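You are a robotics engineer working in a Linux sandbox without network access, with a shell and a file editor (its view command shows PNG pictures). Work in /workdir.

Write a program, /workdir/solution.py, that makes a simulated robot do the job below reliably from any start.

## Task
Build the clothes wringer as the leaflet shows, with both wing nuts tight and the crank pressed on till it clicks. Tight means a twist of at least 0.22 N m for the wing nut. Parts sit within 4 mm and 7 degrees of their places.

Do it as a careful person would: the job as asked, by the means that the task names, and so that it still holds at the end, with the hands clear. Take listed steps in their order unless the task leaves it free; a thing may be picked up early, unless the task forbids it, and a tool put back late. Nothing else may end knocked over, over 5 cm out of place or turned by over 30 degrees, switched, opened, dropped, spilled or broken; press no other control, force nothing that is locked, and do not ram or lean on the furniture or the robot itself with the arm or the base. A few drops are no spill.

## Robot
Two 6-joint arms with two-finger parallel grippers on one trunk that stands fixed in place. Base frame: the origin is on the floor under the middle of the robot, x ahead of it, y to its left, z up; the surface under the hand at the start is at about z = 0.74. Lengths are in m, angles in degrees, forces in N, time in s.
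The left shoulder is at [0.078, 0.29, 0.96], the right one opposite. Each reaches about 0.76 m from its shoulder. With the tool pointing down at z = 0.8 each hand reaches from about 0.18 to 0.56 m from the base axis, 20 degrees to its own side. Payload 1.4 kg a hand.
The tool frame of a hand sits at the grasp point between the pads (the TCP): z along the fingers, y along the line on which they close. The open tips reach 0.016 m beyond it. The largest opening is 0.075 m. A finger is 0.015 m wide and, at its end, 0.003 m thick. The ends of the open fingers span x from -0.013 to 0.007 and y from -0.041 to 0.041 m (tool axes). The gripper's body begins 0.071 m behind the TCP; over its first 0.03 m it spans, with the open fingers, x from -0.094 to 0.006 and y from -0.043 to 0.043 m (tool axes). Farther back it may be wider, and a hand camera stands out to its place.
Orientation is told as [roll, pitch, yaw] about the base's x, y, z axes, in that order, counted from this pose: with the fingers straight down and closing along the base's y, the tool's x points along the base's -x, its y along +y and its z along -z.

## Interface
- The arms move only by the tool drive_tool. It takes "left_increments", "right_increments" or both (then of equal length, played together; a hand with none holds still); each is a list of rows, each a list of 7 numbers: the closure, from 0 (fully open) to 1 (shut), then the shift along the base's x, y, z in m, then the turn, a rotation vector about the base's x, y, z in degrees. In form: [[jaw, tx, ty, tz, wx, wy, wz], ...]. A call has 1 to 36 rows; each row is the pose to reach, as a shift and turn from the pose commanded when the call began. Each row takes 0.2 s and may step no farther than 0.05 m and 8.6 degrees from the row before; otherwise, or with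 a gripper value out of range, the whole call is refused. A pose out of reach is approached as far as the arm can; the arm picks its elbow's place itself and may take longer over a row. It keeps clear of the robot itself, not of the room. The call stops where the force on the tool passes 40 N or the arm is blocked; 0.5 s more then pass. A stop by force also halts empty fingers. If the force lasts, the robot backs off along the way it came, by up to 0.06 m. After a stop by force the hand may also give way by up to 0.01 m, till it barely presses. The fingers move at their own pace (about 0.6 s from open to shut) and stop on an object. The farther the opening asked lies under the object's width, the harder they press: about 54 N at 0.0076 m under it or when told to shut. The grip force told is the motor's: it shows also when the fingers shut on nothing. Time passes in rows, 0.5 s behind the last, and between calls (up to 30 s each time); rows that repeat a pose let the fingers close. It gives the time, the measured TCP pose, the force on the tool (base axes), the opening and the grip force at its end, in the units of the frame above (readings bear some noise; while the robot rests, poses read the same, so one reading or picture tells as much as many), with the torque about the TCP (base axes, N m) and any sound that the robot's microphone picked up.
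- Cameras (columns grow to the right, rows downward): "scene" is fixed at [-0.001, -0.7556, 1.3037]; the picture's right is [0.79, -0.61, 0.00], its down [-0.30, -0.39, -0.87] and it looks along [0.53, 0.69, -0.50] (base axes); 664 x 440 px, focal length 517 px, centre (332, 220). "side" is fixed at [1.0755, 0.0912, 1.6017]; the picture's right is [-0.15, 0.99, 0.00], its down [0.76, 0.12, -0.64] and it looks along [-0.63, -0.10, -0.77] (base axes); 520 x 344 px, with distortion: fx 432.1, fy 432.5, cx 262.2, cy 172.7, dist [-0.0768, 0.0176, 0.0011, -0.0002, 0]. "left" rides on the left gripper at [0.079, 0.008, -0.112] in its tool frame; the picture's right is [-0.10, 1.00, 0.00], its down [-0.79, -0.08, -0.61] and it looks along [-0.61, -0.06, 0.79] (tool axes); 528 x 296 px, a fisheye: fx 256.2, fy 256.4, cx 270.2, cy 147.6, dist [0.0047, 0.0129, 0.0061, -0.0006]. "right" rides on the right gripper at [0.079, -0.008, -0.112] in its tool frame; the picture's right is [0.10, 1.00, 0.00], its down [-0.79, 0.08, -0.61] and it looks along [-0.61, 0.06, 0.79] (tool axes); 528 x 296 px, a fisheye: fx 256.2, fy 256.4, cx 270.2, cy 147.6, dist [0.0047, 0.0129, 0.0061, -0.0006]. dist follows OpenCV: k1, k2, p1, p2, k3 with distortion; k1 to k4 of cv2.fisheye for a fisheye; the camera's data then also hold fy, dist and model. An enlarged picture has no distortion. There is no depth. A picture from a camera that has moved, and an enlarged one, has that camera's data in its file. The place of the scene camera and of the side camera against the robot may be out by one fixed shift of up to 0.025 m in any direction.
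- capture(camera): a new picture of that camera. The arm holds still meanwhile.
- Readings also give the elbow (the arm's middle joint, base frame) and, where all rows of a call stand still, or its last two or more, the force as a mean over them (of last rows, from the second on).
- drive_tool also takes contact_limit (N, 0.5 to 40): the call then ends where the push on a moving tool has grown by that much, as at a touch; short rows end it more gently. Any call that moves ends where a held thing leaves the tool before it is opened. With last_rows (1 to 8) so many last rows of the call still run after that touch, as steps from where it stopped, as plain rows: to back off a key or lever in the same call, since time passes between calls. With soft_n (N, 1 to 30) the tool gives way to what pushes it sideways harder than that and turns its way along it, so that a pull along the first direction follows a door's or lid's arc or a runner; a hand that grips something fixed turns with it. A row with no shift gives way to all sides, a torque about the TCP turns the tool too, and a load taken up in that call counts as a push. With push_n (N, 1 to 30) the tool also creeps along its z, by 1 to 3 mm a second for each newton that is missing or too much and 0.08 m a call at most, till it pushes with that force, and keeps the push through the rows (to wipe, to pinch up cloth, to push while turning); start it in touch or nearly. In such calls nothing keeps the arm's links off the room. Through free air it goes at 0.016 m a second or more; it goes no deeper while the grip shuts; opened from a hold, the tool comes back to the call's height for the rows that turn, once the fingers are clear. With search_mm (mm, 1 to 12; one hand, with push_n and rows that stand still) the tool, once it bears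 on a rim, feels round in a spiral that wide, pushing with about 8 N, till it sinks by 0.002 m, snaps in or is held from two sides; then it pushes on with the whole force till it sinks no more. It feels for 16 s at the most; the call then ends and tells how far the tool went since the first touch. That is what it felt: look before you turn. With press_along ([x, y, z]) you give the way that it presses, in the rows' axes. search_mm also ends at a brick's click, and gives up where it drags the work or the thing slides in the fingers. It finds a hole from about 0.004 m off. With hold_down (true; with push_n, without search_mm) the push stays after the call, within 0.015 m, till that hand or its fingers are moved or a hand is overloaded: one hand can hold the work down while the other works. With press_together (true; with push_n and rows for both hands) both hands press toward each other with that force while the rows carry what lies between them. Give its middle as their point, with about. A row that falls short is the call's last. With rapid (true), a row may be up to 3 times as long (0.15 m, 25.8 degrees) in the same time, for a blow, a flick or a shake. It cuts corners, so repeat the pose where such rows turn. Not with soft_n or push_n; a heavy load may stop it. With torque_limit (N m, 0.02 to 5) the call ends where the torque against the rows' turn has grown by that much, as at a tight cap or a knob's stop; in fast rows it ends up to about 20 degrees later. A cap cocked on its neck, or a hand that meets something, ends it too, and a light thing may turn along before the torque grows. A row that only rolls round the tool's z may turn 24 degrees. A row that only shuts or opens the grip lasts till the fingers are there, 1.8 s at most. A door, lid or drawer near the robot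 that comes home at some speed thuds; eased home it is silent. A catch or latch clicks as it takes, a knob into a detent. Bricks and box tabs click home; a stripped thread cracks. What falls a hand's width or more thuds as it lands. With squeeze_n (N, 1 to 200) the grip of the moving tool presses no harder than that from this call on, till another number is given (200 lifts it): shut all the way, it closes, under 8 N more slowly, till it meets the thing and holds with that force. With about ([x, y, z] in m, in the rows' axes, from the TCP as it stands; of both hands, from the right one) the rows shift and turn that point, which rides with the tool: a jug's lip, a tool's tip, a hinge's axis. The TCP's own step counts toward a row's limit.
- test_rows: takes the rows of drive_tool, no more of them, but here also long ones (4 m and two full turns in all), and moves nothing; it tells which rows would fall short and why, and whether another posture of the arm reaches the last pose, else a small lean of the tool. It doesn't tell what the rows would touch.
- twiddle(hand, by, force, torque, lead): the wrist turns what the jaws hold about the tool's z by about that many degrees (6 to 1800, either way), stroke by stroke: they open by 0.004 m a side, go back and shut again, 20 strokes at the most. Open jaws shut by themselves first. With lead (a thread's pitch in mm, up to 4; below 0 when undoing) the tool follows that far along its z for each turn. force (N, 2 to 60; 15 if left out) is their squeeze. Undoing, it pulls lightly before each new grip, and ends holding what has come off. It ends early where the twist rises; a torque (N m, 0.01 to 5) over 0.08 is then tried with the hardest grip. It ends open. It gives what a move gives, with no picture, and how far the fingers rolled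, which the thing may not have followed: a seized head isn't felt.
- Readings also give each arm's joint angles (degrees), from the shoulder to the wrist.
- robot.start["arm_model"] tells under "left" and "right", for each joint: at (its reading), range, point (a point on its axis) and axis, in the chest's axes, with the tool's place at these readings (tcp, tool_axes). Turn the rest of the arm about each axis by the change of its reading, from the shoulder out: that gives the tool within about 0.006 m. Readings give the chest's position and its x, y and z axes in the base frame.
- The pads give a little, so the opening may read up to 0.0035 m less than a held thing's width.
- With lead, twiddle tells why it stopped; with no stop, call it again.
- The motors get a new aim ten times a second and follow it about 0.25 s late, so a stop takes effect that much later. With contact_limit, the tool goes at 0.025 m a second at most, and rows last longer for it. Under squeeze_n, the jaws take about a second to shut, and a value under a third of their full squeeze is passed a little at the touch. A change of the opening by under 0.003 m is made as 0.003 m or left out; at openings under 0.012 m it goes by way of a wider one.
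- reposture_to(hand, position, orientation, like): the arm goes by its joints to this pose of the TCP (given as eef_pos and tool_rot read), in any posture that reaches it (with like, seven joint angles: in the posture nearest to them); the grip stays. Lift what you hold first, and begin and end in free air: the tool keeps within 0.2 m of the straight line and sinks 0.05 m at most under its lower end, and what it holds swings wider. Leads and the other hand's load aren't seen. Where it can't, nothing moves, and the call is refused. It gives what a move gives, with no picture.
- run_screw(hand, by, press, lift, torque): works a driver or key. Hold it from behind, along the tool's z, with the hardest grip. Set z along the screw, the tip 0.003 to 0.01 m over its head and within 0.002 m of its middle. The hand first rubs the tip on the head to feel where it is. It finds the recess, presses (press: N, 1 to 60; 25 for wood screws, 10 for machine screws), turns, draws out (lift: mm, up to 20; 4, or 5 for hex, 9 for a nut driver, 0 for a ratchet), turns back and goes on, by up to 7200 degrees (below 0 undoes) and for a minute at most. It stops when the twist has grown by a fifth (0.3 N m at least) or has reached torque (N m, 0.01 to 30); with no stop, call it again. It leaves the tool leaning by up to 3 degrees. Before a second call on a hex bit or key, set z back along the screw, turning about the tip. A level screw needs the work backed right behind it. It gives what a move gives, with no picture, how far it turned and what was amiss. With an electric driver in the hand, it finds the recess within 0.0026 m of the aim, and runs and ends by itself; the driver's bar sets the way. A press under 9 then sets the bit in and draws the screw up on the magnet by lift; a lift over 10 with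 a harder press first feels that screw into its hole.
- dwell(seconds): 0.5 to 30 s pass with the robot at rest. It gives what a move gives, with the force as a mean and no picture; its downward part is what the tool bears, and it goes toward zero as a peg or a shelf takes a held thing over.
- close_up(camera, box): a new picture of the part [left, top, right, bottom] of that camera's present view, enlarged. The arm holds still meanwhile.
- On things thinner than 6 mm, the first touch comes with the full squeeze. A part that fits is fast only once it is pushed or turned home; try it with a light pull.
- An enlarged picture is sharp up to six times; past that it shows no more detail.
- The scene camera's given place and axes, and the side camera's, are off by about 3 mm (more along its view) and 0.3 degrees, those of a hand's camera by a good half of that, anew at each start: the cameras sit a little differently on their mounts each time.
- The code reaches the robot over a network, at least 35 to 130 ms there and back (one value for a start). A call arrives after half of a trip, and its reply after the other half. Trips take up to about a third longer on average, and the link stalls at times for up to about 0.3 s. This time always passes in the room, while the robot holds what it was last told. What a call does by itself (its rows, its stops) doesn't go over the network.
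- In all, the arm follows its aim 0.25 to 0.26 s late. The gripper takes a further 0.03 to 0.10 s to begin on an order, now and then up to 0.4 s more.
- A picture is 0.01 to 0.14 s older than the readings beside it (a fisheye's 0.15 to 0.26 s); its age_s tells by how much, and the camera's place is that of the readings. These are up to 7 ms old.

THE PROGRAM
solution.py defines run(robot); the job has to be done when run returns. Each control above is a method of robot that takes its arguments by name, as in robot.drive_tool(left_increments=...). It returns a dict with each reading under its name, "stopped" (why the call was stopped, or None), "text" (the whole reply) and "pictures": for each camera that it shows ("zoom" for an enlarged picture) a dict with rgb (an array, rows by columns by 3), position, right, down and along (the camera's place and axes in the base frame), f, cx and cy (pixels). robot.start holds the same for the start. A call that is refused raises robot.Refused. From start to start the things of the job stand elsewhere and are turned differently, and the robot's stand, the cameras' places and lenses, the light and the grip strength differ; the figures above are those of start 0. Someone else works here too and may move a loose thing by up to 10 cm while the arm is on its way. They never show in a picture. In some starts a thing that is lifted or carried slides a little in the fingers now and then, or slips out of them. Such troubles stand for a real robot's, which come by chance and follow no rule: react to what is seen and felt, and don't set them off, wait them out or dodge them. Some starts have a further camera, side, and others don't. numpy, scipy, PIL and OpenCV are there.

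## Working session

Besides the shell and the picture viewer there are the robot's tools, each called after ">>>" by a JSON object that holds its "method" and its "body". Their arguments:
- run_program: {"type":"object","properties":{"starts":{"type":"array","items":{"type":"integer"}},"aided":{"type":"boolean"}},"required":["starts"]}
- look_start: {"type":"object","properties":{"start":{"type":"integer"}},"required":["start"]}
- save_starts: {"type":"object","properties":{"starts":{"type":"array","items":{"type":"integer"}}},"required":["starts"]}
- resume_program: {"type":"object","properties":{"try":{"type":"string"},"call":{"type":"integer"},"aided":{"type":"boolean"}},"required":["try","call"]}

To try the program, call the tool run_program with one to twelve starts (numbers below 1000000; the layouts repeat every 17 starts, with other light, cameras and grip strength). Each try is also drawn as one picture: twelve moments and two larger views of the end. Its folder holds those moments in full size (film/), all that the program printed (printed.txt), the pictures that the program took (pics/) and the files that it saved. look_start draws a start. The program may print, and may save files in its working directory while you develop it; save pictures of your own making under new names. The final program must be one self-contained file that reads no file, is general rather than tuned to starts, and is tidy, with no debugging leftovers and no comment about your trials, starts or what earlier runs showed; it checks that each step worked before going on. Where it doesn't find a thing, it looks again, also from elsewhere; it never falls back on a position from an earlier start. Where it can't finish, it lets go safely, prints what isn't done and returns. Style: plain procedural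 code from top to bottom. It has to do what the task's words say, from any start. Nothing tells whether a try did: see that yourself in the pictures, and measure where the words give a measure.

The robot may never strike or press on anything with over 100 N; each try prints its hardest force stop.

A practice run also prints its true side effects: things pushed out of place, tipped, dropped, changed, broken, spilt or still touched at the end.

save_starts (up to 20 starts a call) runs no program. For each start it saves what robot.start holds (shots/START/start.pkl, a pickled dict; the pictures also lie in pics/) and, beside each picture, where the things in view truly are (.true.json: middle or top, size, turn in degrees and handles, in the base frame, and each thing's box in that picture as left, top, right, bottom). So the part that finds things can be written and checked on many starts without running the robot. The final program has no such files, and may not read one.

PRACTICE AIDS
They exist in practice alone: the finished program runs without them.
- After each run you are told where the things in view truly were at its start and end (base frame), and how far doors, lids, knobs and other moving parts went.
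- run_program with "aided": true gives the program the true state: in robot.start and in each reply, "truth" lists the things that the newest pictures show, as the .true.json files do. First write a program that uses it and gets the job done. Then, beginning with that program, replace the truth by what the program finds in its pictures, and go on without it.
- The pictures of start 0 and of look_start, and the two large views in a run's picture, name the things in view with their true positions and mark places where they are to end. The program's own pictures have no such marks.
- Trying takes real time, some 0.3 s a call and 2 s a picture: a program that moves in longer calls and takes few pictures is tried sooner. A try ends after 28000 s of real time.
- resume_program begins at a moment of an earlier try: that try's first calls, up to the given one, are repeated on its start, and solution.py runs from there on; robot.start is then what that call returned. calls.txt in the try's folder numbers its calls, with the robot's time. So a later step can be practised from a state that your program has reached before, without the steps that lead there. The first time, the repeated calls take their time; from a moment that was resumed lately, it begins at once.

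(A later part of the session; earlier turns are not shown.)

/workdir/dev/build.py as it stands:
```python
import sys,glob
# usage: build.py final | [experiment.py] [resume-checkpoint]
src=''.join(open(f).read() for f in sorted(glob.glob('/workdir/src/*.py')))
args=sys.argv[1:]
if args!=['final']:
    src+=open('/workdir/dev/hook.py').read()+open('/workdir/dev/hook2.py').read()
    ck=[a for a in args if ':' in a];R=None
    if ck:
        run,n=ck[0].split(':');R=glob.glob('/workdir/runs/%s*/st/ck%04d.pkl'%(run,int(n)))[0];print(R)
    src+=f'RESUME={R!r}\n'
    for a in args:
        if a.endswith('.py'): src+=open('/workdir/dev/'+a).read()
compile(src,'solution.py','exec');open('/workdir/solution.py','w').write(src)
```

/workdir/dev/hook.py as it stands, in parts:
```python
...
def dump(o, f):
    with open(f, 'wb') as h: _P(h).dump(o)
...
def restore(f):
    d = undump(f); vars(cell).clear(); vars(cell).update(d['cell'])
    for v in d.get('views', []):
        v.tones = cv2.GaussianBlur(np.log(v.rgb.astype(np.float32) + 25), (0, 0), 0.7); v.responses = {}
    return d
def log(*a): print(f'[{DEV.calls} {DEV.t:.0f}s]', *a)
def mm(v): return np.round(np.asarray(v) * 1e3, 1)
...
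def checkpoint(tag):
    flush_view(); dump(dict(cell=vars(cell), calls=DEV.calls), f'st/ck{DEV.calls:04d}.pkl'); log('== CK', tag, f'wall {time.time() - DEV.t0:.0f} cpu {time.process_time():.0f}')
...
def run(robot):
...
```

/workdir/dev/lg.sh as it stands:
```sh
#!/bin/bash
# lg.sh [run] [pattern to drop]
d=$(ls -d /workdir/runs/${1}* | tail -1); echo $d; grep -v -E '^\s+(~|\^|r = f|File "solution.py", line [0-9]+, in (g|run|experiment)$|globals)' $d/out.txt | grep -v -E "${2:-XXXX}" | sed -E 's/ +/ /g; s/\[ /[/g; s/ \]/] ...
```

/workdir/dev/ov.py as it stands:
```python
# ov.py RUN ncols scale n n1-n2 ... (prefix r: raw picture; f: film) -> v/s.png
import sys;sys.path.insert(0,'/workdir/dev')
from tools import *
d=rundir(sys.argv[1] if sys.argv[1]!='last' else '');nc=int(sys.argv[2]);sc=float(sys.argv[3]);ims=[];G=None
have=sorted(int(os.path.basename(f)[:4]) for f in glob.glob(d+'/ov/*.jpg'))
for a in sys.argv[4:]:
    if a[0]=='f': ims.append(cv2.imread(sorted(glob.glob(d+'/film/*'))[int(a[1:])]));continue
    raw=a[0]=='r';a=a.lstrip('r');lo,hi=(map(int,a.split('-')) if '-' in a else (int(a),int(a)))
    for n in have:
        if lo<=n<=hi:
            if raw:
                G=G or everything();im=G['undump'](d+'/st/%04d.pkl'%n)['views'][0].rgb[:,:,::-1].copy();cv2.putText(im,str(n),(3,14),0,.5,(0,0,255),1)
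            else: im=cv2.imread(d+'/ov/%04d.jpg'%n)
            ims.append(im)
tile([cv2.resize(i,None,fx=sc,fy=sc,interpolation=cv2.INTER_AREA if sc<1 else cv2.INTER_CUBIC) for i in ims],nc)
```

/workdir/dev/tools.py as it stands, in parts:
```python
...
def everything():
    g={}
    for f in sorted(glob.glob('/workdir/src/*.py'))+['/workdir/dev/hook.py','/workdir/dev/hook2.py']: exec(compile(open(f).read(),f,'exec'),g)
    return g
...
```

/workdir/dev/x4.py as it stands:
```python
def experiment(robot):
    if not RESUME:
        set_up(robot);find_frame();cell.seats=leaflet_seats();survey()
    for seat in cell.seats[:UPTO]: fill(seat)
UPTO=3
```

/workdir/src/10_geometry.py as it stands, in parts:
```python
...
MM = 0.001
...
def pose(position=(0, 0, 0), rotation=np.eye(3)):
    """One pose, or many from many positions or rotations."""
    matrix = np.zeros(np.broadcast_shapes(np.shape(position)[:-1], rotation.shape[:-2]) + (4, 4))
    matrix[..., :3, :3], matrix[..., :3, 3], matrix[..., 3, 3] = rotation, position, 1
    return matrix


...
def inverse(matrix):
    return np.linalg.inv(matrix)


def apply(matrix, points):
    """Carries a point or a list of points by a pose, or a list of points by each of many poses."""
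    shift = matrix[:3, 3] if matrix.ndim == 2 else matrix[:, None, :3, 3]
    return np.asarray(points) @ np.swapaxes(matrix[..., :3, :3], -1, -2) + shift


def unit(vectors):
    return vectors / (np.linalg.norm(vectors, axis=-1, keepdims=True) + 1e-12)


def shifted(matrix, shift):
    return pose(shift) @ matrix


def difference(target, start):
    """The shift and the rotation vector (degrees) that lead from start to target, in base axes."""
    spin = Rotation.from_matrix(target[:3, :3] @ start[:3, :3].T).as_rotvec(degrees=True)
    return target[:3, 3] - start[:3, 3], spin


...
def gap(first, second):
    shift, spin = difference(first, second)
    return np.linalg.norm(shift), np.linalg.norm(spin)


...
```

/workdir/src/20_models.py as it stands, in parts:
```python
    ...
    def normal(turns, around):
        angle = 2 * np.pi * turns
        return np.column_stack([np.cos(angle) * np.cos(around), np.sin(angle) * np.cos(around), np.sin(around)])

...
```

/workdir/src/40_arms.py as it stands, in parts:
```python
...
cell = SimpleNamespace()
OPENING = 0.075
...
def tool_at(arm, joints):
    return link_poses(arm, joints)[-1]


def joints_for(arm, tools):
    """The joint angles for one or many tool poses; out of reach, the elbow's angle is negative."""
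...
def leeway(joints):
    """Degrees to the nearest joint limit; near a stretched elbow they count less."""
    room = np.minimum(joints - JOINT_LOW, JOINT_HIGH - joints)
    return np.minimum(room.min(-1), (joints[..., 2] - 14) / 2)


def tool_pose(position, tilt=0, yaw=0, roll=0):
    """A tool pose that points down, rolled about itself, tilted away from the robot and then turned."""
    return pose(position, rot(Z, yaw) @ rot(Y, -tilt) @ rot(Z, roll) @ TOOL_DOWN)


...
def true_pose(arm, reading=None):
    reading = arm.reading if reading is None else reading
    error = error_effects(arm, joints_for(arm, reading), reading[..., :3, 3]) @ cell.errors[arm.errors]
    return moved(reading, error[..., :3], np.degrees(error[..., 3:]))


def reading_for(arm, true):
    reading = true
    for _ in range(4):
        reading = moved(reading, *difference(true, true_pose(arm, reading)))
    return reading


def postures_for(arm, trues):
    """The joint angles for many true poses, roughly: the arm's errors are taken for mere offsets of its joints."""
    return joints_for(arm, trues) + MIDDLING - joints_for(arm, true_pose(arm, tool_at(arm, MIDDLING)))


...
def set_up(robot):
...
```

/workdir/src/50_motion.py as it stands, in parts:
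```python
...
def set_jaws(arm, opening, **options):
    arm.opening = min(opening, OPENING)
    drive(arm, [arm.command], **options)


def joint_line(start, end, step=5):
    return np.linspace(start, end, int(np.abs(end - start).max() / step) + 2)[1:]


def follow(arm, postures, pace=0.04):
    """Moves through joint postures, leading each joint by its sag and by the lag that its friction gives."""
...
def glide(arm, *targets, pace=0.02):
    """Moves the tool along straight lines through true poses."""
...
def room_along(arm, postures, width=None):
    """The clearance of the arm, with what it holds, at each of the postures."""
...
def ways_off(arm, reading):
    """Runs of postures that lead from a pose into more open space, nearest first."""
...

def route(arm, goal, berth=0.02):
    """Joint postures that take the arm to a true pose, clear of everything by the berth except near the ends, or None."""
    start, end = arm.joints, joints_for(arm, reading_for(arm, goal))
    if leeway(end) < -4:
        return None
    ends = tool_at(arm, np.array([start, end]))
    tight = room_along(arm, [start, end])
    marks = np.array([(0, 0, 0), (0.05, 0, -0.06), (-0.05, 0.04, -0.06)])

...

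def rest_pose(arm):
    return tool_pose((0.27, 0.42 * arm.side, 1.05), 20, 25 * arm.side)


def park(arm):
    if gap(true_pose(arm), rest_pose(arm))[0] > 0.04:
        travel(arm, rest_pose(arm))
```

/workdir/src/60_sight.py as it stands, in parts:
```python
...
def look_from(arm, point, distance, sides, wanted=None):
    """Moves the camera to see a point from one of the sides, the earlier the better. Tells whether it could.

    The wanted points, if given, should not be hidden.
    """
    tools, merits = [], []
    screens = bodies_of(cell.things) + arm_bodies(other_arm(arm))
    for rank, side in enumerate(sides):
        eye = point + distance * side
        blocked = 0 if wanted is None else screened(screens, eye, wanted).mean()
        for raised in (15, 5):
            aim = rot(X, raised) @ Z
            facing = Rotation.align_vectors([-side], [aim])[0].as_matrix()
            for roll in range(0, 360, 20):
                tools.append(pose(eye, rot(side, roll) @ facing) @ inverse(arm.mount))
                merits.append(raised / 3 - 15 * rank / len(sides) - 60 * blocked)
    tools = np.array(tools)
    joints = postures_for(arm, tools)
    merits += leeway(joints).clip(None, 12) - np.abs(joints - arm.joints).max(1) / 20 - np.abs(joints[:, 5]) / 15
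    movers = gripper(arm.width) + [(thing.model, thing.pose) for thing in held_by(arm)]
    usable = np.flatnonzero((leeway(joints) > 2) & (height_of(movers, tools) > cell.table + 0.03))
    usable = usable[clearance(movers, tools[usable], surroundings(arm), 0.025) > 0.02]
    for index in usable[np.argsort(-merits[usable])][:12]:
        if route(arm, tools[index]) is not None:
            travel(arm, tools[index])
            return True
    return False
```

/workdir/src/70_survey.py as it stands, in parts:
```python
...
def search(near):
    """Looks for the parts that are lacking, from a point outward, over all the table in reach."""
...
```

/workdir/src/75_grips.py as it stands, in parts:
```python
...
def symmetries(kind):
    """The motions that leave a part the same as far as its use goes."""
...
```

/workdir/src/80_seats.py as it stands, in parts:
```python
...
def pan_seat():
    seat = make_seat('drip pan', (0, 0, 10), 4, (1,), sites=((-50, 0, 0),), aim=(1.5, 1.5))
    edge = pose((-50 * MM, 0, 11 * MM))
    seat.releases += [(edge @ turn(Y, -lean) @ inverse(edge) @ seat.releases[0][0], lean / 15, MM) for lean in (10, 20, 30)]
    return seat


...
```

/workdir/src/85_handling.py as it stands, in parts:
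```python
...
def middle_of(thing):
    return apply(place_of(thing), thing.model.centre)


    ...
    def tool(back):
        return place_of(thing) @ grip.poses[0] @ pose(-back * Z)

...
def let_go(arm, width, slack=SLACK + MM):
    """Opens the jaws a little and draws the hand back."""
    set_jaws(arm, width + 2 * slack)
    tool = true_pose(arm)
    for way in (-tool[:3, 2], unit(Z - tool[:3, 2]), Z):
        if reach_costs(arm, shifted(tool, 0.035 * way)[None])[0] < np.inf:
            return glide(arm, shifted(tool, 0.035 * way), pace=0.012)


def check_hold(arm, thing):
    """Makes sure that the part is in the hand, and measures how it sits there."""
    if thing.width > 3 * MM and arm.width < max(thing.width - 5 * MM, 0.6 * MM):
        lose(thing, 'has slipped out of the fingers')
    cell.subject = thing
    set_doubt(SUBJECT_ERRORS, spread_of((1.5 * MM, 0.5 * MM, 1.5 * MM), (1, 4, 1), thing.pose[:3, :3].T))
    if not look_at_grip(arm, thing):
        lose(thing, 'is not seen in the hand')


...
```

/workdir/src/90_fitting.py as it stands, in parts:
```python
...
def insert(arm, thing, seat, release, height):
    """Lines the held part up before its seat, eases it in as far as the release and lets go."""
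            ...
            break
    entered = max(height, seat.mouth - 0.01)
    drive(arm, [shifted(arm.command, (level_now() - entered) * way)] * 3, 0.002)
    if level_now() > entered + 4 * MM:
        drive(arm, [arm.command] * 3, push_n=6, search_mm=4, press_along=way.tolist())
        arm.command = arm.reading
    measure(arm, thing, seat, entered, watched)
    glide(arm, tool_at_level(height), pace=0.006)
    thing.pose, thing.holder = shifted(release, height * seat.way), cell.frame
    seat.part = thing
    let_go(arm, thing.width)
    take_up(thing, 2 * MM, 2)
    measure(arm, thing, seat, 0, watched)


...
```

```bash
cd /workdir && python3 - <<'E'
p='src/50_motion.py';s=open(p).read()
a=s.index('def route(');b=s.index('def rest_pose')
s=s[:a]+'''def route(arm, goal, worst=150):
    """The joint postures of a short and roomy way to a true pose, or None if all ways are worse than allowed."""
    start, end = arm.joints, joints_for(arm, reading_for(arm, goal))
    if leeway(end) < -4:
        return None
    ends = tool_at(arm, np.array([start, end]))
    tight = room_along(arm, [start, end])
    marks = np.array([(0, 0, 0), (0.05, 0, -0.06), (-0.05, 0.04, -0.06)])

    def lines(corners):
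        return np.vstack([joint_line(a, b, 2.0) for a, b in zip(corners, corners[1:])])

    def length(corners):
        return np.abs(np.diff(corners, axis=0)[:, :4]).max(1).sum()

    def narrowness(corners, every=1):
        """A cost for passing near things, other than by leaving or entering the two ends."""
        if len(corners) == 1:
            return 0.0
        postures = lines(corners)[::-every]
        away = np.linalg.norm(apply(tool_at(arm, postures), marks)[:, None] - apply(ends, marks), axis=3).max(2)
        room = room_along(arm, postures)
        least = room[room < (np.minimum(tight, 0.012) - 2.5 * MM + 0.12 * away).min(1)].min(initial=0.02)
        return 1 / max(least + 2 * MM, 1e-9) - 1 / 0.022

    outs = [(run, narrowness(run)) for run in ([start] + run for run in ways_off(arm, ends[0]))]
    ins = [(run, narrowness(run)) for run in (run[::-1] + [end] for run in ways_off(arm, ends[1]))]
    plans = []
    for out, leaving in outs:
        for into, entering in ins:
            middle = (out[-1] + into[0]) / 2
            raised = np.r_[middle[0], -15, 80, 85, middle[4:]]
            for via in ([], [(middle + raised) / 2], [raised]):
                plans.append((length(out + via + into) + leaving + entering + 10 * len(via), out, via, into))
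    best, limit = None, np.inf
    for cost, out, via, into in sorted(plans, key=lambda plan: plan[0]):
        limit = min(limit, length(out + via + into) + worst) if best is None else limit
        crossing = [out[-1], *via, into[0]]
        if cost < limit and cost + narrowness(crossing, 6) < limit and cost + narrowness(crossing) < limit:
            best, limit = out + via + into, cost + narrowness(crossing)
    return None if best is None else lines(best)


def travel(arm, goal, postures=None):
    postures = route(arm, goal, 1500) if postures is None else postures
    if postures is None:
        raise RuntimeError(f'no clear way for the {arm.name} arm')
    points = tool_at(arm, np.vstack([arm.joints, postures]))
    steps = np.array([max(length / 0.035, angle / 6.5) for length, angle in map(gap, points, points[1:])])
    times = np.cumsum(steps * (1 + 1.5 * (room_along(arm, postures) < 0.02)))
    count = int(times[-1]) + 1
    moments = np.linspace(0, times[-1], count + 1)[1:]
    follow(arm, np.column_stack([np.interp(moments, np.r_[0, times], column)
                                 for column in np.vstack([arm.joints, postures]).T]), 0.048)


'''+s[b:]
s=s.replace("        limit = min(limit, length(out + via + into) + worst) if best is None else limit\n","").replace("best, limit = None, np.inf","best, limit = None, length([start, end]) + worst")
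open(p,'w').write(s)
p='src/60_sight.py';s=open(p).read()
s=s.replace('''        if route(arm, tools[index]) is not None:
            travel(arm, tools[index])
''','''        postures = route(arm, tools[index])
        if postures is not None:
            travel(arm, tools[index], postures)
''');open(p,'w').write(s)
p='src/85_handling.py';s=open(p).read()
a=s.index('    for way in (-tool[:3, 2], unit');b=s.index('def check_hold')
s=s[:a]+'''    back = -tool[:3, 2]
    runs = [pose(np.outer((0.008, 0.016, 0.024, 0.032), way)) @ tool for way in (back, unit(Z + back), Z, unit(Z - X), unit(back - X))]
    merits = [room_along(arm, postures_for(arm, run)).clip(None, 6 * MM).sum() + 0.01 * min(leeway(postures_for(arm, run)).min(), 0) for run in runs]
    glide(arm, runs[np.argmax(np.round(merits, 3))][-1], pace=0.012)


'''+s[b:]
open(p,'w').write(s)
p='src/80_seats.py';s=open(p).read()
s=s.replace("lean / 15","lean / 10");open(p,'w').write(s)
p='src/90_fitting.py';s=open(p).read()
s=s.replace('''    thing.pose, thing.holder = shifted(release, height * seat.way), cell.frame
''','''    thing.pose = min(seat.place @ symmetries(thing.kind), key=lambda place: gap(place, release)[1])
    thing.holder = cell.frame
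''');open(p,'w').write(s)
E
(python3 dev/fake.py 0 0 14 | grep -v -E 'measured|took|ended' | cut -c1-150 >/tmp/a.txt)& python3 dev/fake.py 2 0 14 | grep -v -E 'measured|took|ended' | cut -c1-150; wait; cat /tmp/a.txt
```

```text
[0 0s] TAKE r drip pan [  -5.  -238.9   19.9] w1 tilt19 yaw-3 [49.6 60.  16. ]
[9 12s] INSERT r drip pan [ 0.  0. 10.] h1 tilt22 yaw63
[25 37s] == drip pan cpu 6
[26 43s] TAKE l bottom bearing [-121.6  -18.4   16.3] w27 tilt40 yaw32 [-11.   0.  18.]
[35 56s] INSERT l bottom bearing [  0. 126.  67.] h50 tilt40 yaw-1
[51 79s] == bottom bearing cpu 8
[52 83s] TAKE r bottom bearing [-241.3   18.7   14.2] w27 tilt43 yaw86 [-11.   0.  18.]
[61 96s] INSERT r bottom bearing [   0. -126.   67.] h40 tilt40 yaw-1
[77 123s] == bottom bearing cpu 10
[78 128s] TAKE l grey roller [-61.7 218.   28.9] w44 tilt10 yaw-1 [  0. -25.   4.]
[87 142s] INSERT l grey roller [ 0.   0.  86.3] h1 tilt75 yaw9
[103 171s] == grey roller cpu 14
[104 176s] TAKE l tall bearing [-133.9 -148.1   29.2] w27 tilt60 yaw-1 [-11.   0.  42.]
[113 190s] INSERT l tall bearing [  0. 126.  87.] h1 tilt60 yaw-1
[129 215s] == tall bearing cpu 18
[130 220s] TAKE r tall bearing [-115.   114.3   28.4] w27 tilt60 yaw94 [-4.  0. 42.]
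[139 233s] INSERT r tall bearing [   0. -126.   87.] h1 tilt60 yaw-1
[155 261s] == tall bearing cpu 21
[156 266s] TAKE l cream roller [-59.7 298.   28.7] w44 tilt18 yaw55 [-1.   0.   3.9]
[165 282s] INSERT l cream roller [  0.    0.  131.3] h1 tilt46 yaw-15
[181 306s] == cream roller cpu 26
[182 310s] TAKE l pinned bearing [-225.4  -89.6   24. ] w27 tilt50 yaw-109 [-11.   0.  16.]
[191 322s] INSERT l pinned bearing [  0. 126. 132.] h20 tilt50 yaw-1
[207 347s] == pinned bearing cpu 29
[208 351s] TAKE r pinned bearing [-133.6  -90.3   21.8] w27 tilt50 yaw-0 [11.  0. 16.]
[217 364s] INSERT r pinned bearing [   0. -126.  132.] h20 tilt50 yaw-1
[233 386s] == pinned bearing cpu 31
[234 390s] TAKE l spring [-223.2  -29.3   23.2] w17 tilt50 yaw1 [ 0.   0.  20.6]
[243 403s] INSERT l spring [  0. 126. 150.] h2 tilt50 yaw-1
[259 426s] == spring cpu 40
[260 430s] TAKE r spring [-181.5  -34.8   20.8] w17 tilt46 yaw34 [ 0.   0.  20.6]
[269 443s] INSERT r spring [   0. -126.  150.] h2 tilt50 yaw-1
[285 465s] == spring cpu 44
[286 469s] TAKE r bridge [ -61.2 -349.4   22.1] w56 tilt40 yaw-2 [ 0. 30.  9.]
[295 481s] PASS [296.3 -97.9 886.1] [ 57.99 -15.54 140.  ] tilt57 yaw100
[297 486s] TAKE l bridge [-300.3 -151.1  149.8] w12 tilt46 yaw-44 [ 15. -40.   6.]
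[308 505s] INSERT l bridge [  0.   0. 184.] h1 tilt90 yaw-11
[324 526s] == bridge cpu 49
[325 532s] TAKE r wing nut [-221.  -139.3   14.7] w36 tilt52 yaw97 [ 0.   4.8 17.8]
[334 543s] SETDOWN [-200.5 -103.3    7.9] tilt40 yaw-30
[340 559s] TAKE l wing nut [-200.5 -103.3   18.3] w4 tilt50 yaw-120 [-13.5   0.   18. ]
[349 574s] INSERT l wing nut [-20.7 126.  196. ] h9 tilt50 yaw-1
[365 597s] == wing nut cpu 53
[366 603s] TAKE l wing nut [-187.   103.5   13.9] w36 tilt30 yaw-132 [ 0.   2.6 20.4]
[375 617s] SETDOWN [-200.5 -103.3    7.9] tilt60 yaw-90
[381 634s] TAKE r wing nut [-200.5 -103.3   18.3] w4 tilt50 yaw0 [-15.3   0.   19.8]
[390 647s] INSERT r wing nut [  20.7 -126.   196. ] h9 tilt50 yaw-1
[406 668s] == wing nut cpu 57
[1 3s] TAKE r drip pan [  -1.  -237.    18.7] w1 tilt20 yaw2 [49.6 60.  16. ]
[10 15s] INSERT r drip pan [ 0.  0. 10.] h1 tilt20 yaw90
[26 40s] == drip pan cpu 4
[27 45s] TAKE l bottom bearing [-224.5   30.4   17.7] w27 tilt50 yaw13 [-4.  0. 18.]
[36 58s] INSERT l bottom bearing [  0. 126.  67.] h50 tilt50 yaw0
[52 83s] == bottom bearing cpu 7
[53 87s] TAKE r bottom bearing [-128.     2.7   15. ] w27 tilt29 yaw89 [-11.   0.  18.]
[62 99s] INSERT r bottom bearing [   0. -126.   67.] h50 tilt30 yaw0
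[78 124s] == bottom bearing cpu 9
[79 128s] TAKE l grey roller [-63.2 218.4  27.7] w44 tilt0 yaw-177 [  0. -25.  -4.]
[88 142s] INSERT l grey roller [ 0.   0.  86.3] h1 tilt75 yaw0
[104 170s] == grey roller cpu 13
[105 175s] TAKE l tall bearing [-135.   148.3   30.2] w27 tilt60 yaw0 [-11.   0.  42.]
[114 188s] INSERT l tall bearing [  0. 126.  87.] h1 tilt60 yaw0
[130 213s] == tall bearing cpu 18
[131 218s] TAKE r tall bearing [-155.9 -150.1   29.8] w27 tilt49 yaw35 [-11.   0.  42.]
[140 231s] INSERT r tall bearing [   0. -126.   87.] h1 tilt50 yaw0
[156 256s] == tall bearing cpu 20
[157 260s] TAKE l cream roller [-60.9 299.5  27.6] w44 tilt10 yaw0 [0. 0. 4.]
[166 274s] INSERT l cream roller [  0.    0.  131.3] h1 tilt31 yaw-19
[182 297s] == cream roller cpu 25
[183 300s] TAKE l pinned bearing [-134.8   90.    23.7] w27 tilt50 yaw1 [11.  0. 16.]
[192 313s] INSERT l pinned bearing [  0. 126. 132.] h20 tilt50 yaw0
[208 336s] == pinned bearing cpu 28
[209 340s] TAKE r pinned bearing [-134.8  -86.8   23.1] w27 tilt49 yaw-0 [-11.   0.  16.]
[218 355s] INSERT r pinned bearing [   0. -126.  132.] h20 tilt50 yaw0
[234 378s] == pinned bearing cpu 30
[235 382s] TAKE l spring [-200.8   77.    23.6] w17 tilt49 yaw-84 [ 0.   0.  20.6]
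[244 394s] INSERT l spring [  0. 126. 150.] h2 tilt50 yaw0
[260 419s] == spring cpu 39
[261 423s] TAKE r spring [-237.5  -47.7   19.9] w17 tilt42 yaw99 [ 0.   0.  20.6]
[270 435s] INSERT r spring [   0. -126.  150.] h2 tilt40 yaw0
[286 459s] == spring cpu 43
[287 463s] TAKE r bridge [ -18.1 -361.2   22.6] w56 tilt40 yaw-1 [ 0. 30.  9.]
[296 475s] PASS [376.3 102.1 885.5] [ 57.99 -15.54 140.  ] tilt57 yaw100
[298 481s] TAKE l bridge [-175.8   87.8  149.7] w12 tilt48 yaw-3 [ 15. -40.   6.]
[309 498s] INSERT l bridge [  0.   0. 184.] h1 tilt90 yaw20
[325 519s] == bridge cpu 49
[326 523s] TAKE l wing nut [-204.3 -109.    17.9] w4 tilt50 yaw-89 [-13.5   0.   18. ]
[335 540s] INSERT l wing nut [-20.7 126.  196. ] h9 tilt50 yaw0
[351 562s] == wing nut cpu 51
[352 568s] TAKE l wing nut [-197.9  143.6   15.5] w36 tilt40 yaw-85 [ 0.   1.8 17.8]
[361 582s] SETDOWN [-200.4   16.2    7.9] tilt50 yaw-0
[367 597s] TAKE r wing nut [-200.4   16.2   18.3] w4 tilt50 yaw90 [13.5  0.  18. ]
[376 611s] INSERT r wing nut [  20.7 -126.   196. ] h9 tilt50 yaw0
[392 633s] == wing nut cpu 54
```

```bash
cd /workdir && sed -i 's/UPTO=3/UPTO=7/' dev/x4.py && python3 dev/build.py x4.py 012:39
```

```text
/workdir/runs/012_start0/st/ck0039.pkl
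```

>>> {"method": "resume_program", "body": {"try": "012_start0", "call": 39}}

```text
start 0: the program ran to its end; ended at 161 s after 42 calls; force stops 0; side effects: none; picture: runs/015_start0/film.png
truly, at the start (base frame, m): wringer frame middle [0.555, 0.01, 0.843], turned -90.0 degrees; drip pan middle [0.555, -0.227, 0.759], turned 0.0 degrees; bottom bearing middle [0.428, 0.01, 0.758], turned 2.0 degrees; tall bearing middle [0.423, 0.156, 0.77], turned -90.0 degrees; pinned bearing middle [0.423, 0.098, 0.764], turned -90.0 degrees; coil spring middle [0.357, 0.084, 0.763], turned -55.0 degrees; feed board middle [0.495, 0.385, 0.761], turned 0.0 degrees; bottom bearing middle [0.334, 0.04, 0.758], turned -77.0 degrees; tall bearing middle [0.401, -0.138, 0.77], turned -56.0 degrees; pinned bearing middle [0.423, -0.078, 0.764], turned -90.0 degrees; coil spring middle [0.321, -0.039, 0.755], turned 87.0 degrees; feed board middle [0.495, -0.418, 0.761], turned 0.0 degrees; grey roller middle [0.493, 0.226, 0.77], turned -90.0 degrees; cream roller middle [0.495, 0.306, 0.77], turned -90.0 degrees; red bridge middle [0.537, -0.35, 0.762], turned -1.0 degrees; wing nut middle [0.36, 0.151, 0.756], turned -177.0 degrees
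truly, at the end (base frame, m): wringer frame middle [0.555, 0.01, 0.843], turned -90.0 degrees; drip pan middle [0.556, -0.003, 0.767], turned 90.0 degrees; bottom bearing middle [0.428, 0.01, 0.758], turned 2.0 degrees; tall bearing middle [0.423, 0.156, 0.77], turned -90.0 degrees; pinned bearing middle [0.423, 0.098, 0.764], turned -90.0 degrees; coil spring middle [0.357, 0.084, 0.763], turned -55.0 degrees; feed board middle [0.495, 0.385, 0.761], turned 0.0 degrees; bottom bearing middle [0.334, 0.04, 0.758], turned -77.0 degrees; tall bearing middle [0.401, -0.138, 0.77], turned -56.0 degrees; pinned bearing middle [0.423, -0.078, 0.764], turned -90.0 degrees; coil spring middle [0.321, -0.039, 0.755], turned 87.0 degrees; feed board middle [0.495, -0.418, 0.761], turned 0.0 degrees; grey roller middle [0.493, 0.226, 0.77], turned -90.0 degrees; cream roller middle [0.495, 0.306, 0.77], turned -90.0 degrees; red bridge middle [0.537, -0.35, 0.762], turned -1.0 degrees; wing nut middle [0.36, 0.151, 0.756], turned -177.0 degrees
```

```bash
cd /workdir && dev/lg.sh "" "fit . frame" | cut -c1-170
```

```text
/workdir/runs/015_start0
[40 98s] TAKE r drip pan [-1. -237. 18.7] w1 tilt50 yaw1 [-49.6 -60. 16.]
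[43 102s] fit r drip pan 0.84 n275 [11.8 -0.3 -1.5] [0.6 1. -0.2]
[45 105s] fit r drip pan 0.83 n219 [3.5 -2.2 0.2] [-0.7 0. 0.]
[48 109s] took 2.5 [0. -1.3 1.5] [-0.1 0. 0.]
[50 111s] fit r drip pan 0.79 n166 [1.8 -0.1 2.2] [-0.2 -1. -0.1]
[50 111s] INSERT r drip pan [0. 0. 10.] h1 tilt52 yaw74
[52 120s] fit r drip pan 0.73 n165 [0.2 0.8 -0.1] [-0.1 0.4 -0.1]
[54 125s] fit r drip pan 0.80 n174 [-0.5 2.1 -0.6] [0.1 0.4 0.6]
[55 125s] fit l drip pan 0.63 n156 [-2.4 -0.2 -1.2] [0.2 2.4 -0.]
[55 125s] measured True level 22 [-0.9 2.9 42.6] [-28.31 -0.55 177.37] F [-3.9 -1.9 -1.1]
[56 128s] settle r [-2.1 -1.3 -4.5] [-0.5 0.8 -0.1]
[57 128s] fit r drip pan 0.78 n177 [-1.1 2.5 -0.7] [-0. 0.2 0.4]
[58 128s] fit l drip pan 0.57 n166 [-1.1 4.1 0.8] [-0.5 -0.5 0.3]
[58 128s] measured True level 8 [-5.7 -1.5 32.3] [30.71 -1.34 -177.32] F [0.9 0.2 -0.3]
[59 131s] settle r [0.2 0.3 2.6] [0.1 -0.2 0.3]
[60 131s] fit r drip pan 0.73 n180 [-0.1 1.9 -0.2] [-0. 0.2 0.4]
[61 131s] fit l drip pan 0.53 n160 [-0.9 2.4 0.4] [-0.2 -0.1 -0.1]
[61 131s] measured True level 8 [-2.5 1.7 37.6] [31.5 0.18 -176.96] F [-0.4 -0.1 -0.7]
[63 134s] fit r drip pan 0.73 n181 [-0.4 0.7 -0.4] [0.1 0.1 0.1]
[64 134s] fit l drip pan 0.69 n152 [0.5 -1.2 0.] [-0.1 -0. 0.]
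[64 134s] measured True level 1 [-2.7 1.3 28.6] [31.57 -0.21 -177.08] F [-1.2 -1.3 -0.2]
[68 139s] fit r drip pan 0.82 n123 [-3.7 -2.2 -3.3] [-1.3 0.8 1.4]
[69 139s] fit l drip pan 0.82 n254 [1.6 0.4 3.6] [0.5 -0.7 -0.4]
[69 139s] measured True level 0 [-0.8 -2.2 10.2] [0.91 -1.66 -178.82] F [1.6 1.7 -0.6]
[69 139s] ended at [-0.8 -2.2 10.2] [0.92 -1.66 -178.82]
[69 139s] == CK drip pan wall 56 cpu 8
[71 150s] TAKE l bottom bearing [-221.7 32.8 16.3] w27 tilt50 yaw13 [-4. 0. 18.]
[74 153s] fit l bottom bearing 0.70 n225 [-0.2 -7.4 -3.4] [-0.1 -0.8 -0.5]
[76 154s] fit l bottom bearing 0.72 n232 [-0.8 1. -1.9] [0.5 0.1 -0.]
Traceback (most recent call last):
RuntimeError: the bottom bearing was missed by the fingers
[81 161s] END wall 73 cpu 11
```

```bash
cd /workdir && python3 dev/ov.py last 4 .75 52 55 63 64 68 69 74 76; grep -n "frame" runs/015_start0/out.txt | sed -E 's/ +/ /g' | tr '\n' ';'
```

```text
8:[54 125s] fit r frame 0.80 n40 [-2.5 -2.7 1.1] [-0.4 0.1 1.5];10:[55 125s] fit l frame 0.71 n337 [-6.2 3.8 3.6] [-0.3 0.1 -0.5];14:[57 128s] fit r frame 0.70 n36 [-0.9 1.2 0.5] [0.3 0.1 0.5];16:[58 128s] fit l frame 0.56 n335 [ 1.1 -0.6 -1.1] [ 0.1 0.2 -0. ];20:[60 131s] fit r frame 0.75 n32 [-0.7 1. -0.2] [-0. 0.1 0.1];22:[61 131s] fit l frame 0.58 n337 [0.1 0.2 0.2] [-0.2 -0.1 -0.2];25:[63 134s] fit r frame 0.71 n31 [-1.9 3.2 -0.1] [0.3 0.2 0.1];27:[64 134s] fit l frame 0.56 n337 [-0.2 0.1 0.4] [ 0. -0.2 -0.2];30:[68 139s] fit r frame 0.86 n88 [-0.9 1.3 -0.2] [-0.5 0.8 -0.8];32:[69 139s] fit l frame 0.67 n316 [-0.2 0.2 0.3] [-0. -0.2 -0.1];
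```

View /workdir/v/s.png

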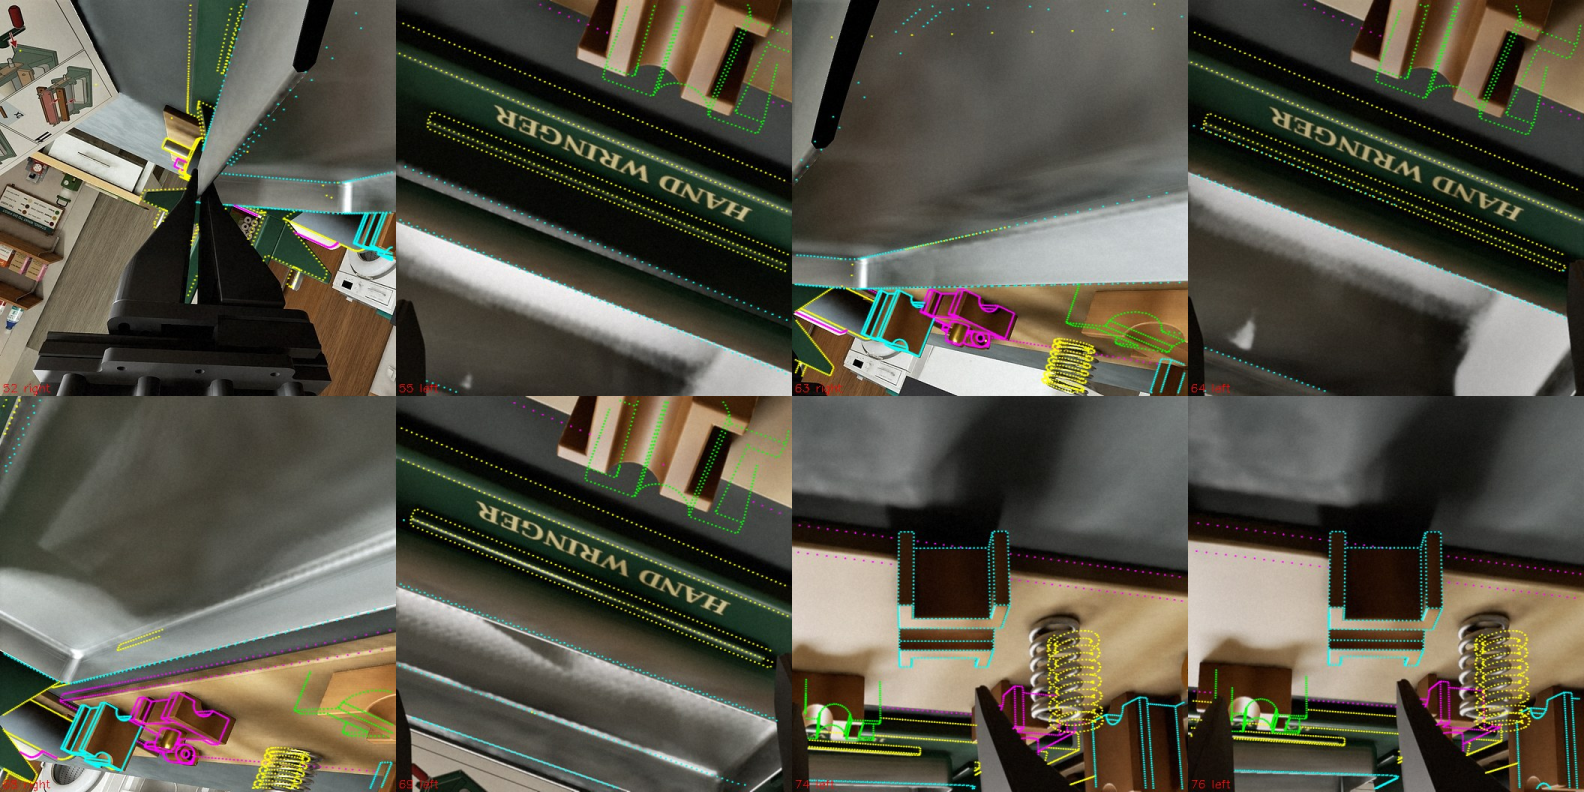

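View /workdir/runs/015_start0/film.png

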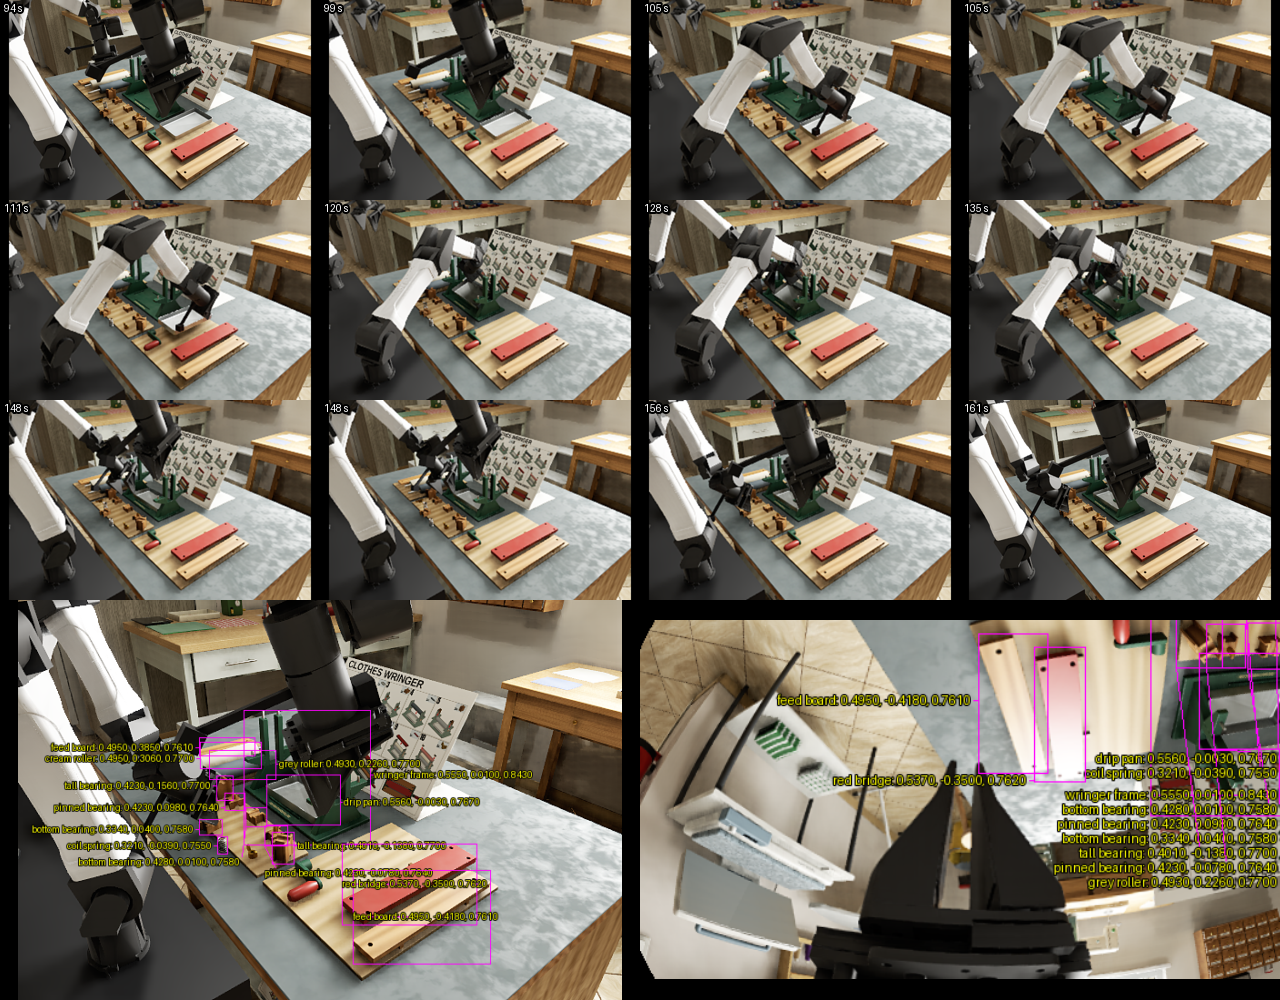

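```bash
cd /workdir && tail -12 runs/015_start0/calls.txt; ls runs/015_start0 runs/015_start0/film; cat > /tmp/d.py <<'E'
import sys;sys.path.insert(0,'/workdir/dev')
from tools import *
g=everything();globals().update(g)
for n in (74,76):
    v=restore('runs/015_start0/st/%04d.pkl'%n)['views'][0];a=cell.arms[0];th=cell.subject
    print(a.joints,mm(a.reading[:3,3]),mm(true_pose(a)[:3,3]),mm(a.command[:3,3]),a.force,a.width,mm(apply(inverse(true_pose(a)),middle_of(th))),mm(middle_of(th)),mm(v.pose[:3,3]),room_along(a,[a.joints]))
E
python3 /tmp/d.py; python3 dev/ov.py last 2 1.2 f10 f11
```

```text
70 147.7 s drive_tool
71 149.5 s drive_tool
72 150.5 s drive_tool
73 152.8 s drive_tool
74 152.9 s close_up
75 154.2 s drive_tool
76 154.3 s close_up
77 156.4 s drive_tool
78 157.8 s drive_tool
79 159.0 s drive_tool
80 160.0 s drive_tool
81 160.9 s drive_tool
runs/015_start0:
calls.txt
film
film.png
out.txt
ov
pics
printed.txt
solution.py
st

runs/015_start0/film:
00_94s.png
01_99s.png
02_105s.png
03_105s.png
04_111s.png
05_120s.png
06_128s.png
07_135s.png
08_148s.png
09_148s.png
10_156s.png
11_161s.png
[-55.96  24.52 108.01  27.56  33.32 -68.21] [320.4  16.9 802.8] [324.3  17.5 796.8] [284.7  32.1 805.6] [-0.2 -0.5 -1.2] 0.045 [14.1 25.  37.1] [331.4  42.1 757.6] [194.3  -7.8 832.1] [0.01]
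[-56.24  25.5  108.67  25.08  34.74 -68.1 ] [323.4  16.3 798. ] [326.9  19.8 792.1] [276.1  39.8 787.6] [ 1.2 -0.1  1. ] 0.045 [17.4 18.8 32.2] [331.1  37.3 755.1] [196.1  -6.1 823.9] [0.01]
```

View /workdir/v/s.png

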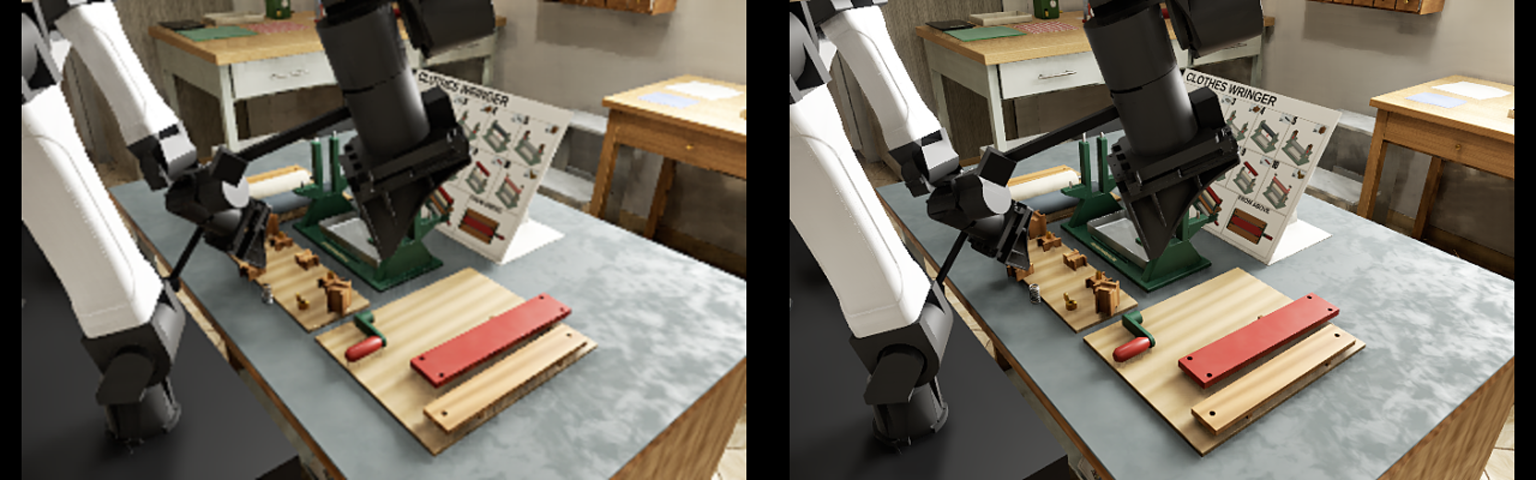

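```bash
cd /workdir && cat > dev/e5.py <<'E'
def tr(arm,poses):
    rows=[[0.,*np.concatenate(difference(p,arm.command)).tolist()] for p in poses]
    return cell.robot.test_rows(**{arm.name+'_increments':rows})
def experiment(robot):
    set_up(robot)
    for arm in cell.arms: park(arm)
    arm=cell.arms[0]
    for tilt,y,z in ((50,0,.79),(50,.15,.79),(50,.3,.79),(50,.45,.79),(30,0,.78),(10,0,.78),(70,0,.78),(70,0,.95),(30,0,.9),(30,-.1,.78)):
        P=[tool_pose((.42,y,z),tilt)]+[tool_pose((x,y,z),tilt) for x in np.arange(.38,.16,-.01)]
        r=tr(arm,P);log(tilt,y,z,r['text'][:700],[k for k in r])
E
python3 dev/build.py e5.py
```

```text
(no output)
```

>>> {"method": "run_program", "body": {"starts": [0]}}

```text
start 0: the program ran to its end; ended at 7 s after 12 calls; force stops 0; side effects: none; picture: runs/016_start0/film.png
truly, at the start (base frame, m): wringer frame middle [0.555, 0.01, 0.843], turned -90.0 degrees; drip pan middle [0.555, -0.227, 0.759], turned 0.0 degrees; bottom bearing middle [0.428, 0.01, 0.758], turned 2.0 degrees; tall bearing middle [0.423, 0.156, 0.77], turned -90.0 degrees; pinned bearing middle [0.423, 0.098, 0.764], turned -90.0 degrees; coil spring middle [0.357, 0.084, 0.763], turned -55.0 degrees; feed board middle [0.495, 0.385, 0.761], turned 0.0 degrees; bottom bearing middle [0.334, 0.04, 0.758], turned -77.0 degrees; tall bearing middle [0.401, -0.138, 0.77], turned -56.0 degrees; pinned bearing middle [0.423, -0.078, 0.764], turned -90.0 degrees; coil spring middle [0.321, -0.039, 0.755], turned 87.0 degrees; feed board middle [0.495, -0.418, 0.761], turned 0.0 degrees; grey roller middle [0.493, 0.226, 0.77], turned -90.0 degrees; cream roller middle [0.495, 0.306, 0.77], turned -90.0 degrees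; red bridge middle [0.537, -0.35, 0.762], turned -1.0 degrees; wing nut middle [0.36, 0.151, 0.756], turned -177.0 degrees
truly, at the end (base frame, m): wringer frame middle [0.555, 0.01, 0.843], turned -90.0 degrees; drip pan middle [0.555, -0.227, 0.759], turned 0.0 degrees; bottom bearing middle [0.428, 0.01, 0.758], turned 2.0 degrees; tall bearing middle [0.423, 0.156, 0.77], turned -90.0 degrees; pinned bearing middle [0.423, 0.098, 0.764], turned -90.0 degrees; coil spring middle [0.357, 0.084, 0.763], turned -55.0 degrees; feed board middle [0.495, 0.385, 0.761], turned 0.0 degrees; bottom bearing middle [0.334, 0.04, 0.758], turned -77.0 degrees; tall bearing middle [0.401, -0.138, 0.77], turned -56.0 degrees; pinned bearing middle [0.423, -0.078, 0.764], turned -90.0 degrees; coil spring middle [0.321, -0.039, 0.755], turned 87.0 degrees; feed board middle [0.495, -0.418, 0.761], turned 0.0 degrees; grey roller middle [0.493, 0.226, 0.77], turned -90.0 degrees; cream roller middle [0.495, 0.306, 0.77], turned -90.0 degrees; red bridge middle [0.537, -0.35, 0.762], turned -1.0 degrees; wing nut middle [0.36, 0.151, 0.756], turned -177.0 degrees
```

```bash
cd /workdir && dev/lg.sh "" "fit . frame" | cut -c1-900
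```

```text
/workdir/runs/016_start0
[3 6s] 50 0 0.79 left hand would fall short: row 8, 9, 10, 11, 12, 13, 14, 15, 16, 17, 18, 19, 20, 21, 22, 23 (row 8: the arm would meet the robot's body; short by 0.004 m and 0.0 degrees; no clear posture reaches the last pose from here) ['stopped', 'text', 'left hand would fall short', 'pictures']
[4 6s] 50 0.15 0.79 left hand would fall short: row 8, 9, 10, 11, 12, 13, 14, 15, 16, 17, 18, 19, 20, 21, 22, 23 (row 8: the arm would meet the robot's body; short by 0.004 m and 0.0 degrees; no clear posture reaches the last pose from here) ['stopped', 'text', 'left hand would fall short', 'pictures']
[5 6s] 50 0.3 0.79 left hand would fall short: row 8, 9, 10, 11, 12, 13, 14, 15, 16, 17, 18, 19, 20, 21, 22, 23 (row 8: the arm would meet the robot's body; short by 0.003 m and 0.0 degrees; no clear posture reaches the last pose from here) ['stopped', 'text', 'left hand would fall short', 'pictures']
[6 6s] 50 0.45 0.79 left hand would fall short: row 18, 19, 20, 21, 22, 23 (row 18: the arm would meet the robot's body; short by 0.012 m and 0.0 degrees; no clear posture reaches the last pose from here) ['stopped', 'text', 'left hand would fall short', 'pictures']
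[7 6s] 30 0 0.78 left hand would fall short: row 9, 10, 11, 12, 13, 14, 15, 16, 17, 18, 19, 20, 21, 22, 23 (row 9: the arm would meet the robot's body; short by 0.005 m and 0.0 degrees; no clear posture reaches the last pose from here) ['stopped', 'text', 'left hand would fall short', 'pictures']
[8 6s] 10 0 0.78 left hand would fall short: row 22, 23 (row 22: the arm would meet the robot's body; short by 0.005 m and 0.0 degrees; no clear posture reaches the last pose from here; it does with the tool turned by [0.0, 15.0, 0.0] degrees about the base axes) ['stopped', 'text', 'left hand would fall short', 'pictures']
[9 6s] 70 0 0.78 left hand would fall short: row 8, 9, 10, 11, 12, 13, 14, 15, 16, 17, 18, 19, 20, 21, 22, 23 (row 8: the arm would meet the robot's body; short by 0.011 m and 0.0 degrees; no clear posture reaches the last pose from here) ['stopped', 'text', 'left hand would fall short', 'pictures']
[10 6s] 70 0 0.95 left hand would fall short: row 23 (row 23: the arm would meet the robot's body; short by 0.004 m and 0.0 degrees; no clear posture reaches the last pose from here; it does with the tool turned by [-5.0, 0.0, -14.0] degrees about the base axes) ['stopped', 'text', 'left hand would fall short', 'pictures']
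[11 6s] 30 0 0.9 every row is in reach ['stopped', 'text', 'every row is in reach', 'pictures']
[12 6s] 30 -0.1 0.78 left hand would fall short: row 9, 10, 11, 12, 13, 14, 15, 16, 17, 18, 19, 20, 21, 22, 23 (row 9: the arm would meet the robot's body; short by 0.005 m and 0.0 degrees; no clear posture reaches the last pose from here) ['stopped', 'text', 'left hand would fall short', 'pictures']
[12 6s] END wall 6 cpu 1
```

View /workdir/start0/pics/000_side.png

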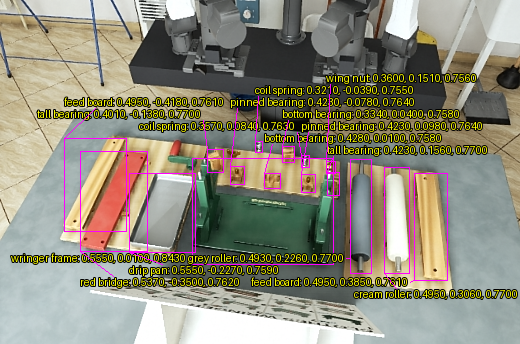

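```bash
cd /workdir && cat > dev/e5.py <<'E'
import re
def limit(arm,P):
    rows=[[float(1-arm.opening/OPENING),*np.concatenate(difference(p,arm.command)).tolist()] for p in P]
    try: t=cell.robot.test_rows(**{arm.name+'_increments':rows})['text']
    except Exception as e: return None
    m=re.search(r'\(row (\d+): (.*?); short by ([\d.]+) m and ([\d.]+)',t)
    if m and int(m[1])>3:
        k=int(m[1])-1;return shifted(P[k],-float(m[3])*unit(P[k][:3,3]-P[k-1][:3,3])),m[2],float(m[3]),float(m[4])
def experiment(robot):
    set_up(robot);rng=np.random.default_rng(1);out=[]
    for arm in cell.arms: park(arm)
    arm=cell.arms[0];n=0
    while n<130:
        T=tool_pose((.36,rng.uniform(-.15,.5),rng.choice([rng.uniform(.75,.85),rng.uniform(.75,1.05)])),rng.uniform(0,75),rng.uniform(-80,50),rng.uniform(-110,110))
        P=[shifted(T,-d*X) for d in np.arange(0,.26,.008)]
        J=joints_for(arm,np.array(P));P=P[:np.argmin(np.r_[leeway(J)>1,False])]
        if len(P)<8 or room_along(arm,J[:len(P)]).min()>.024: continue
        n+=1;r=limit(arm,P);out.append(('stand',r,P[-1]))
    R=cell.arms[1];set_jaws(arm,.03);set_jaws(R,.03)
    for giver in (tool_pose((.36,-.02,.93),50,70),tool_pose((.36,0,.92),30,0,40),tool_pose((.4,0,.95),70,40,-80)):
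        travel(R,giver);n=0
        while n<45:
            T=tool_pose(giver[:3,3]+rng.uniform(-.05,.05,3),rng.uniform(10,85),rng.uniform(-110,10),rng.uniform(-110,110))
            way=unit(T[:3,2]+rng.normal(size=3)*.4-Y*.5)
            P=[shifted(T,-d*way) for d in np.arange(.16,-.06,-.008)]
            J=joints_for(arm,np.array(P))
            if leeway(J).min()<1 or room_along(arm,J[:2]).min()<.024 or room_along(arm,J).min()>.01: continue
            n+=1;r=limit(arm,P);out.append(('arm',r,P[-1],R.reading))
    pickle.dump(out,open('lim.pkl','wb'));checkpoint('x')
E
python3 dev/build.py e5.py
```

```text
(no output)
```

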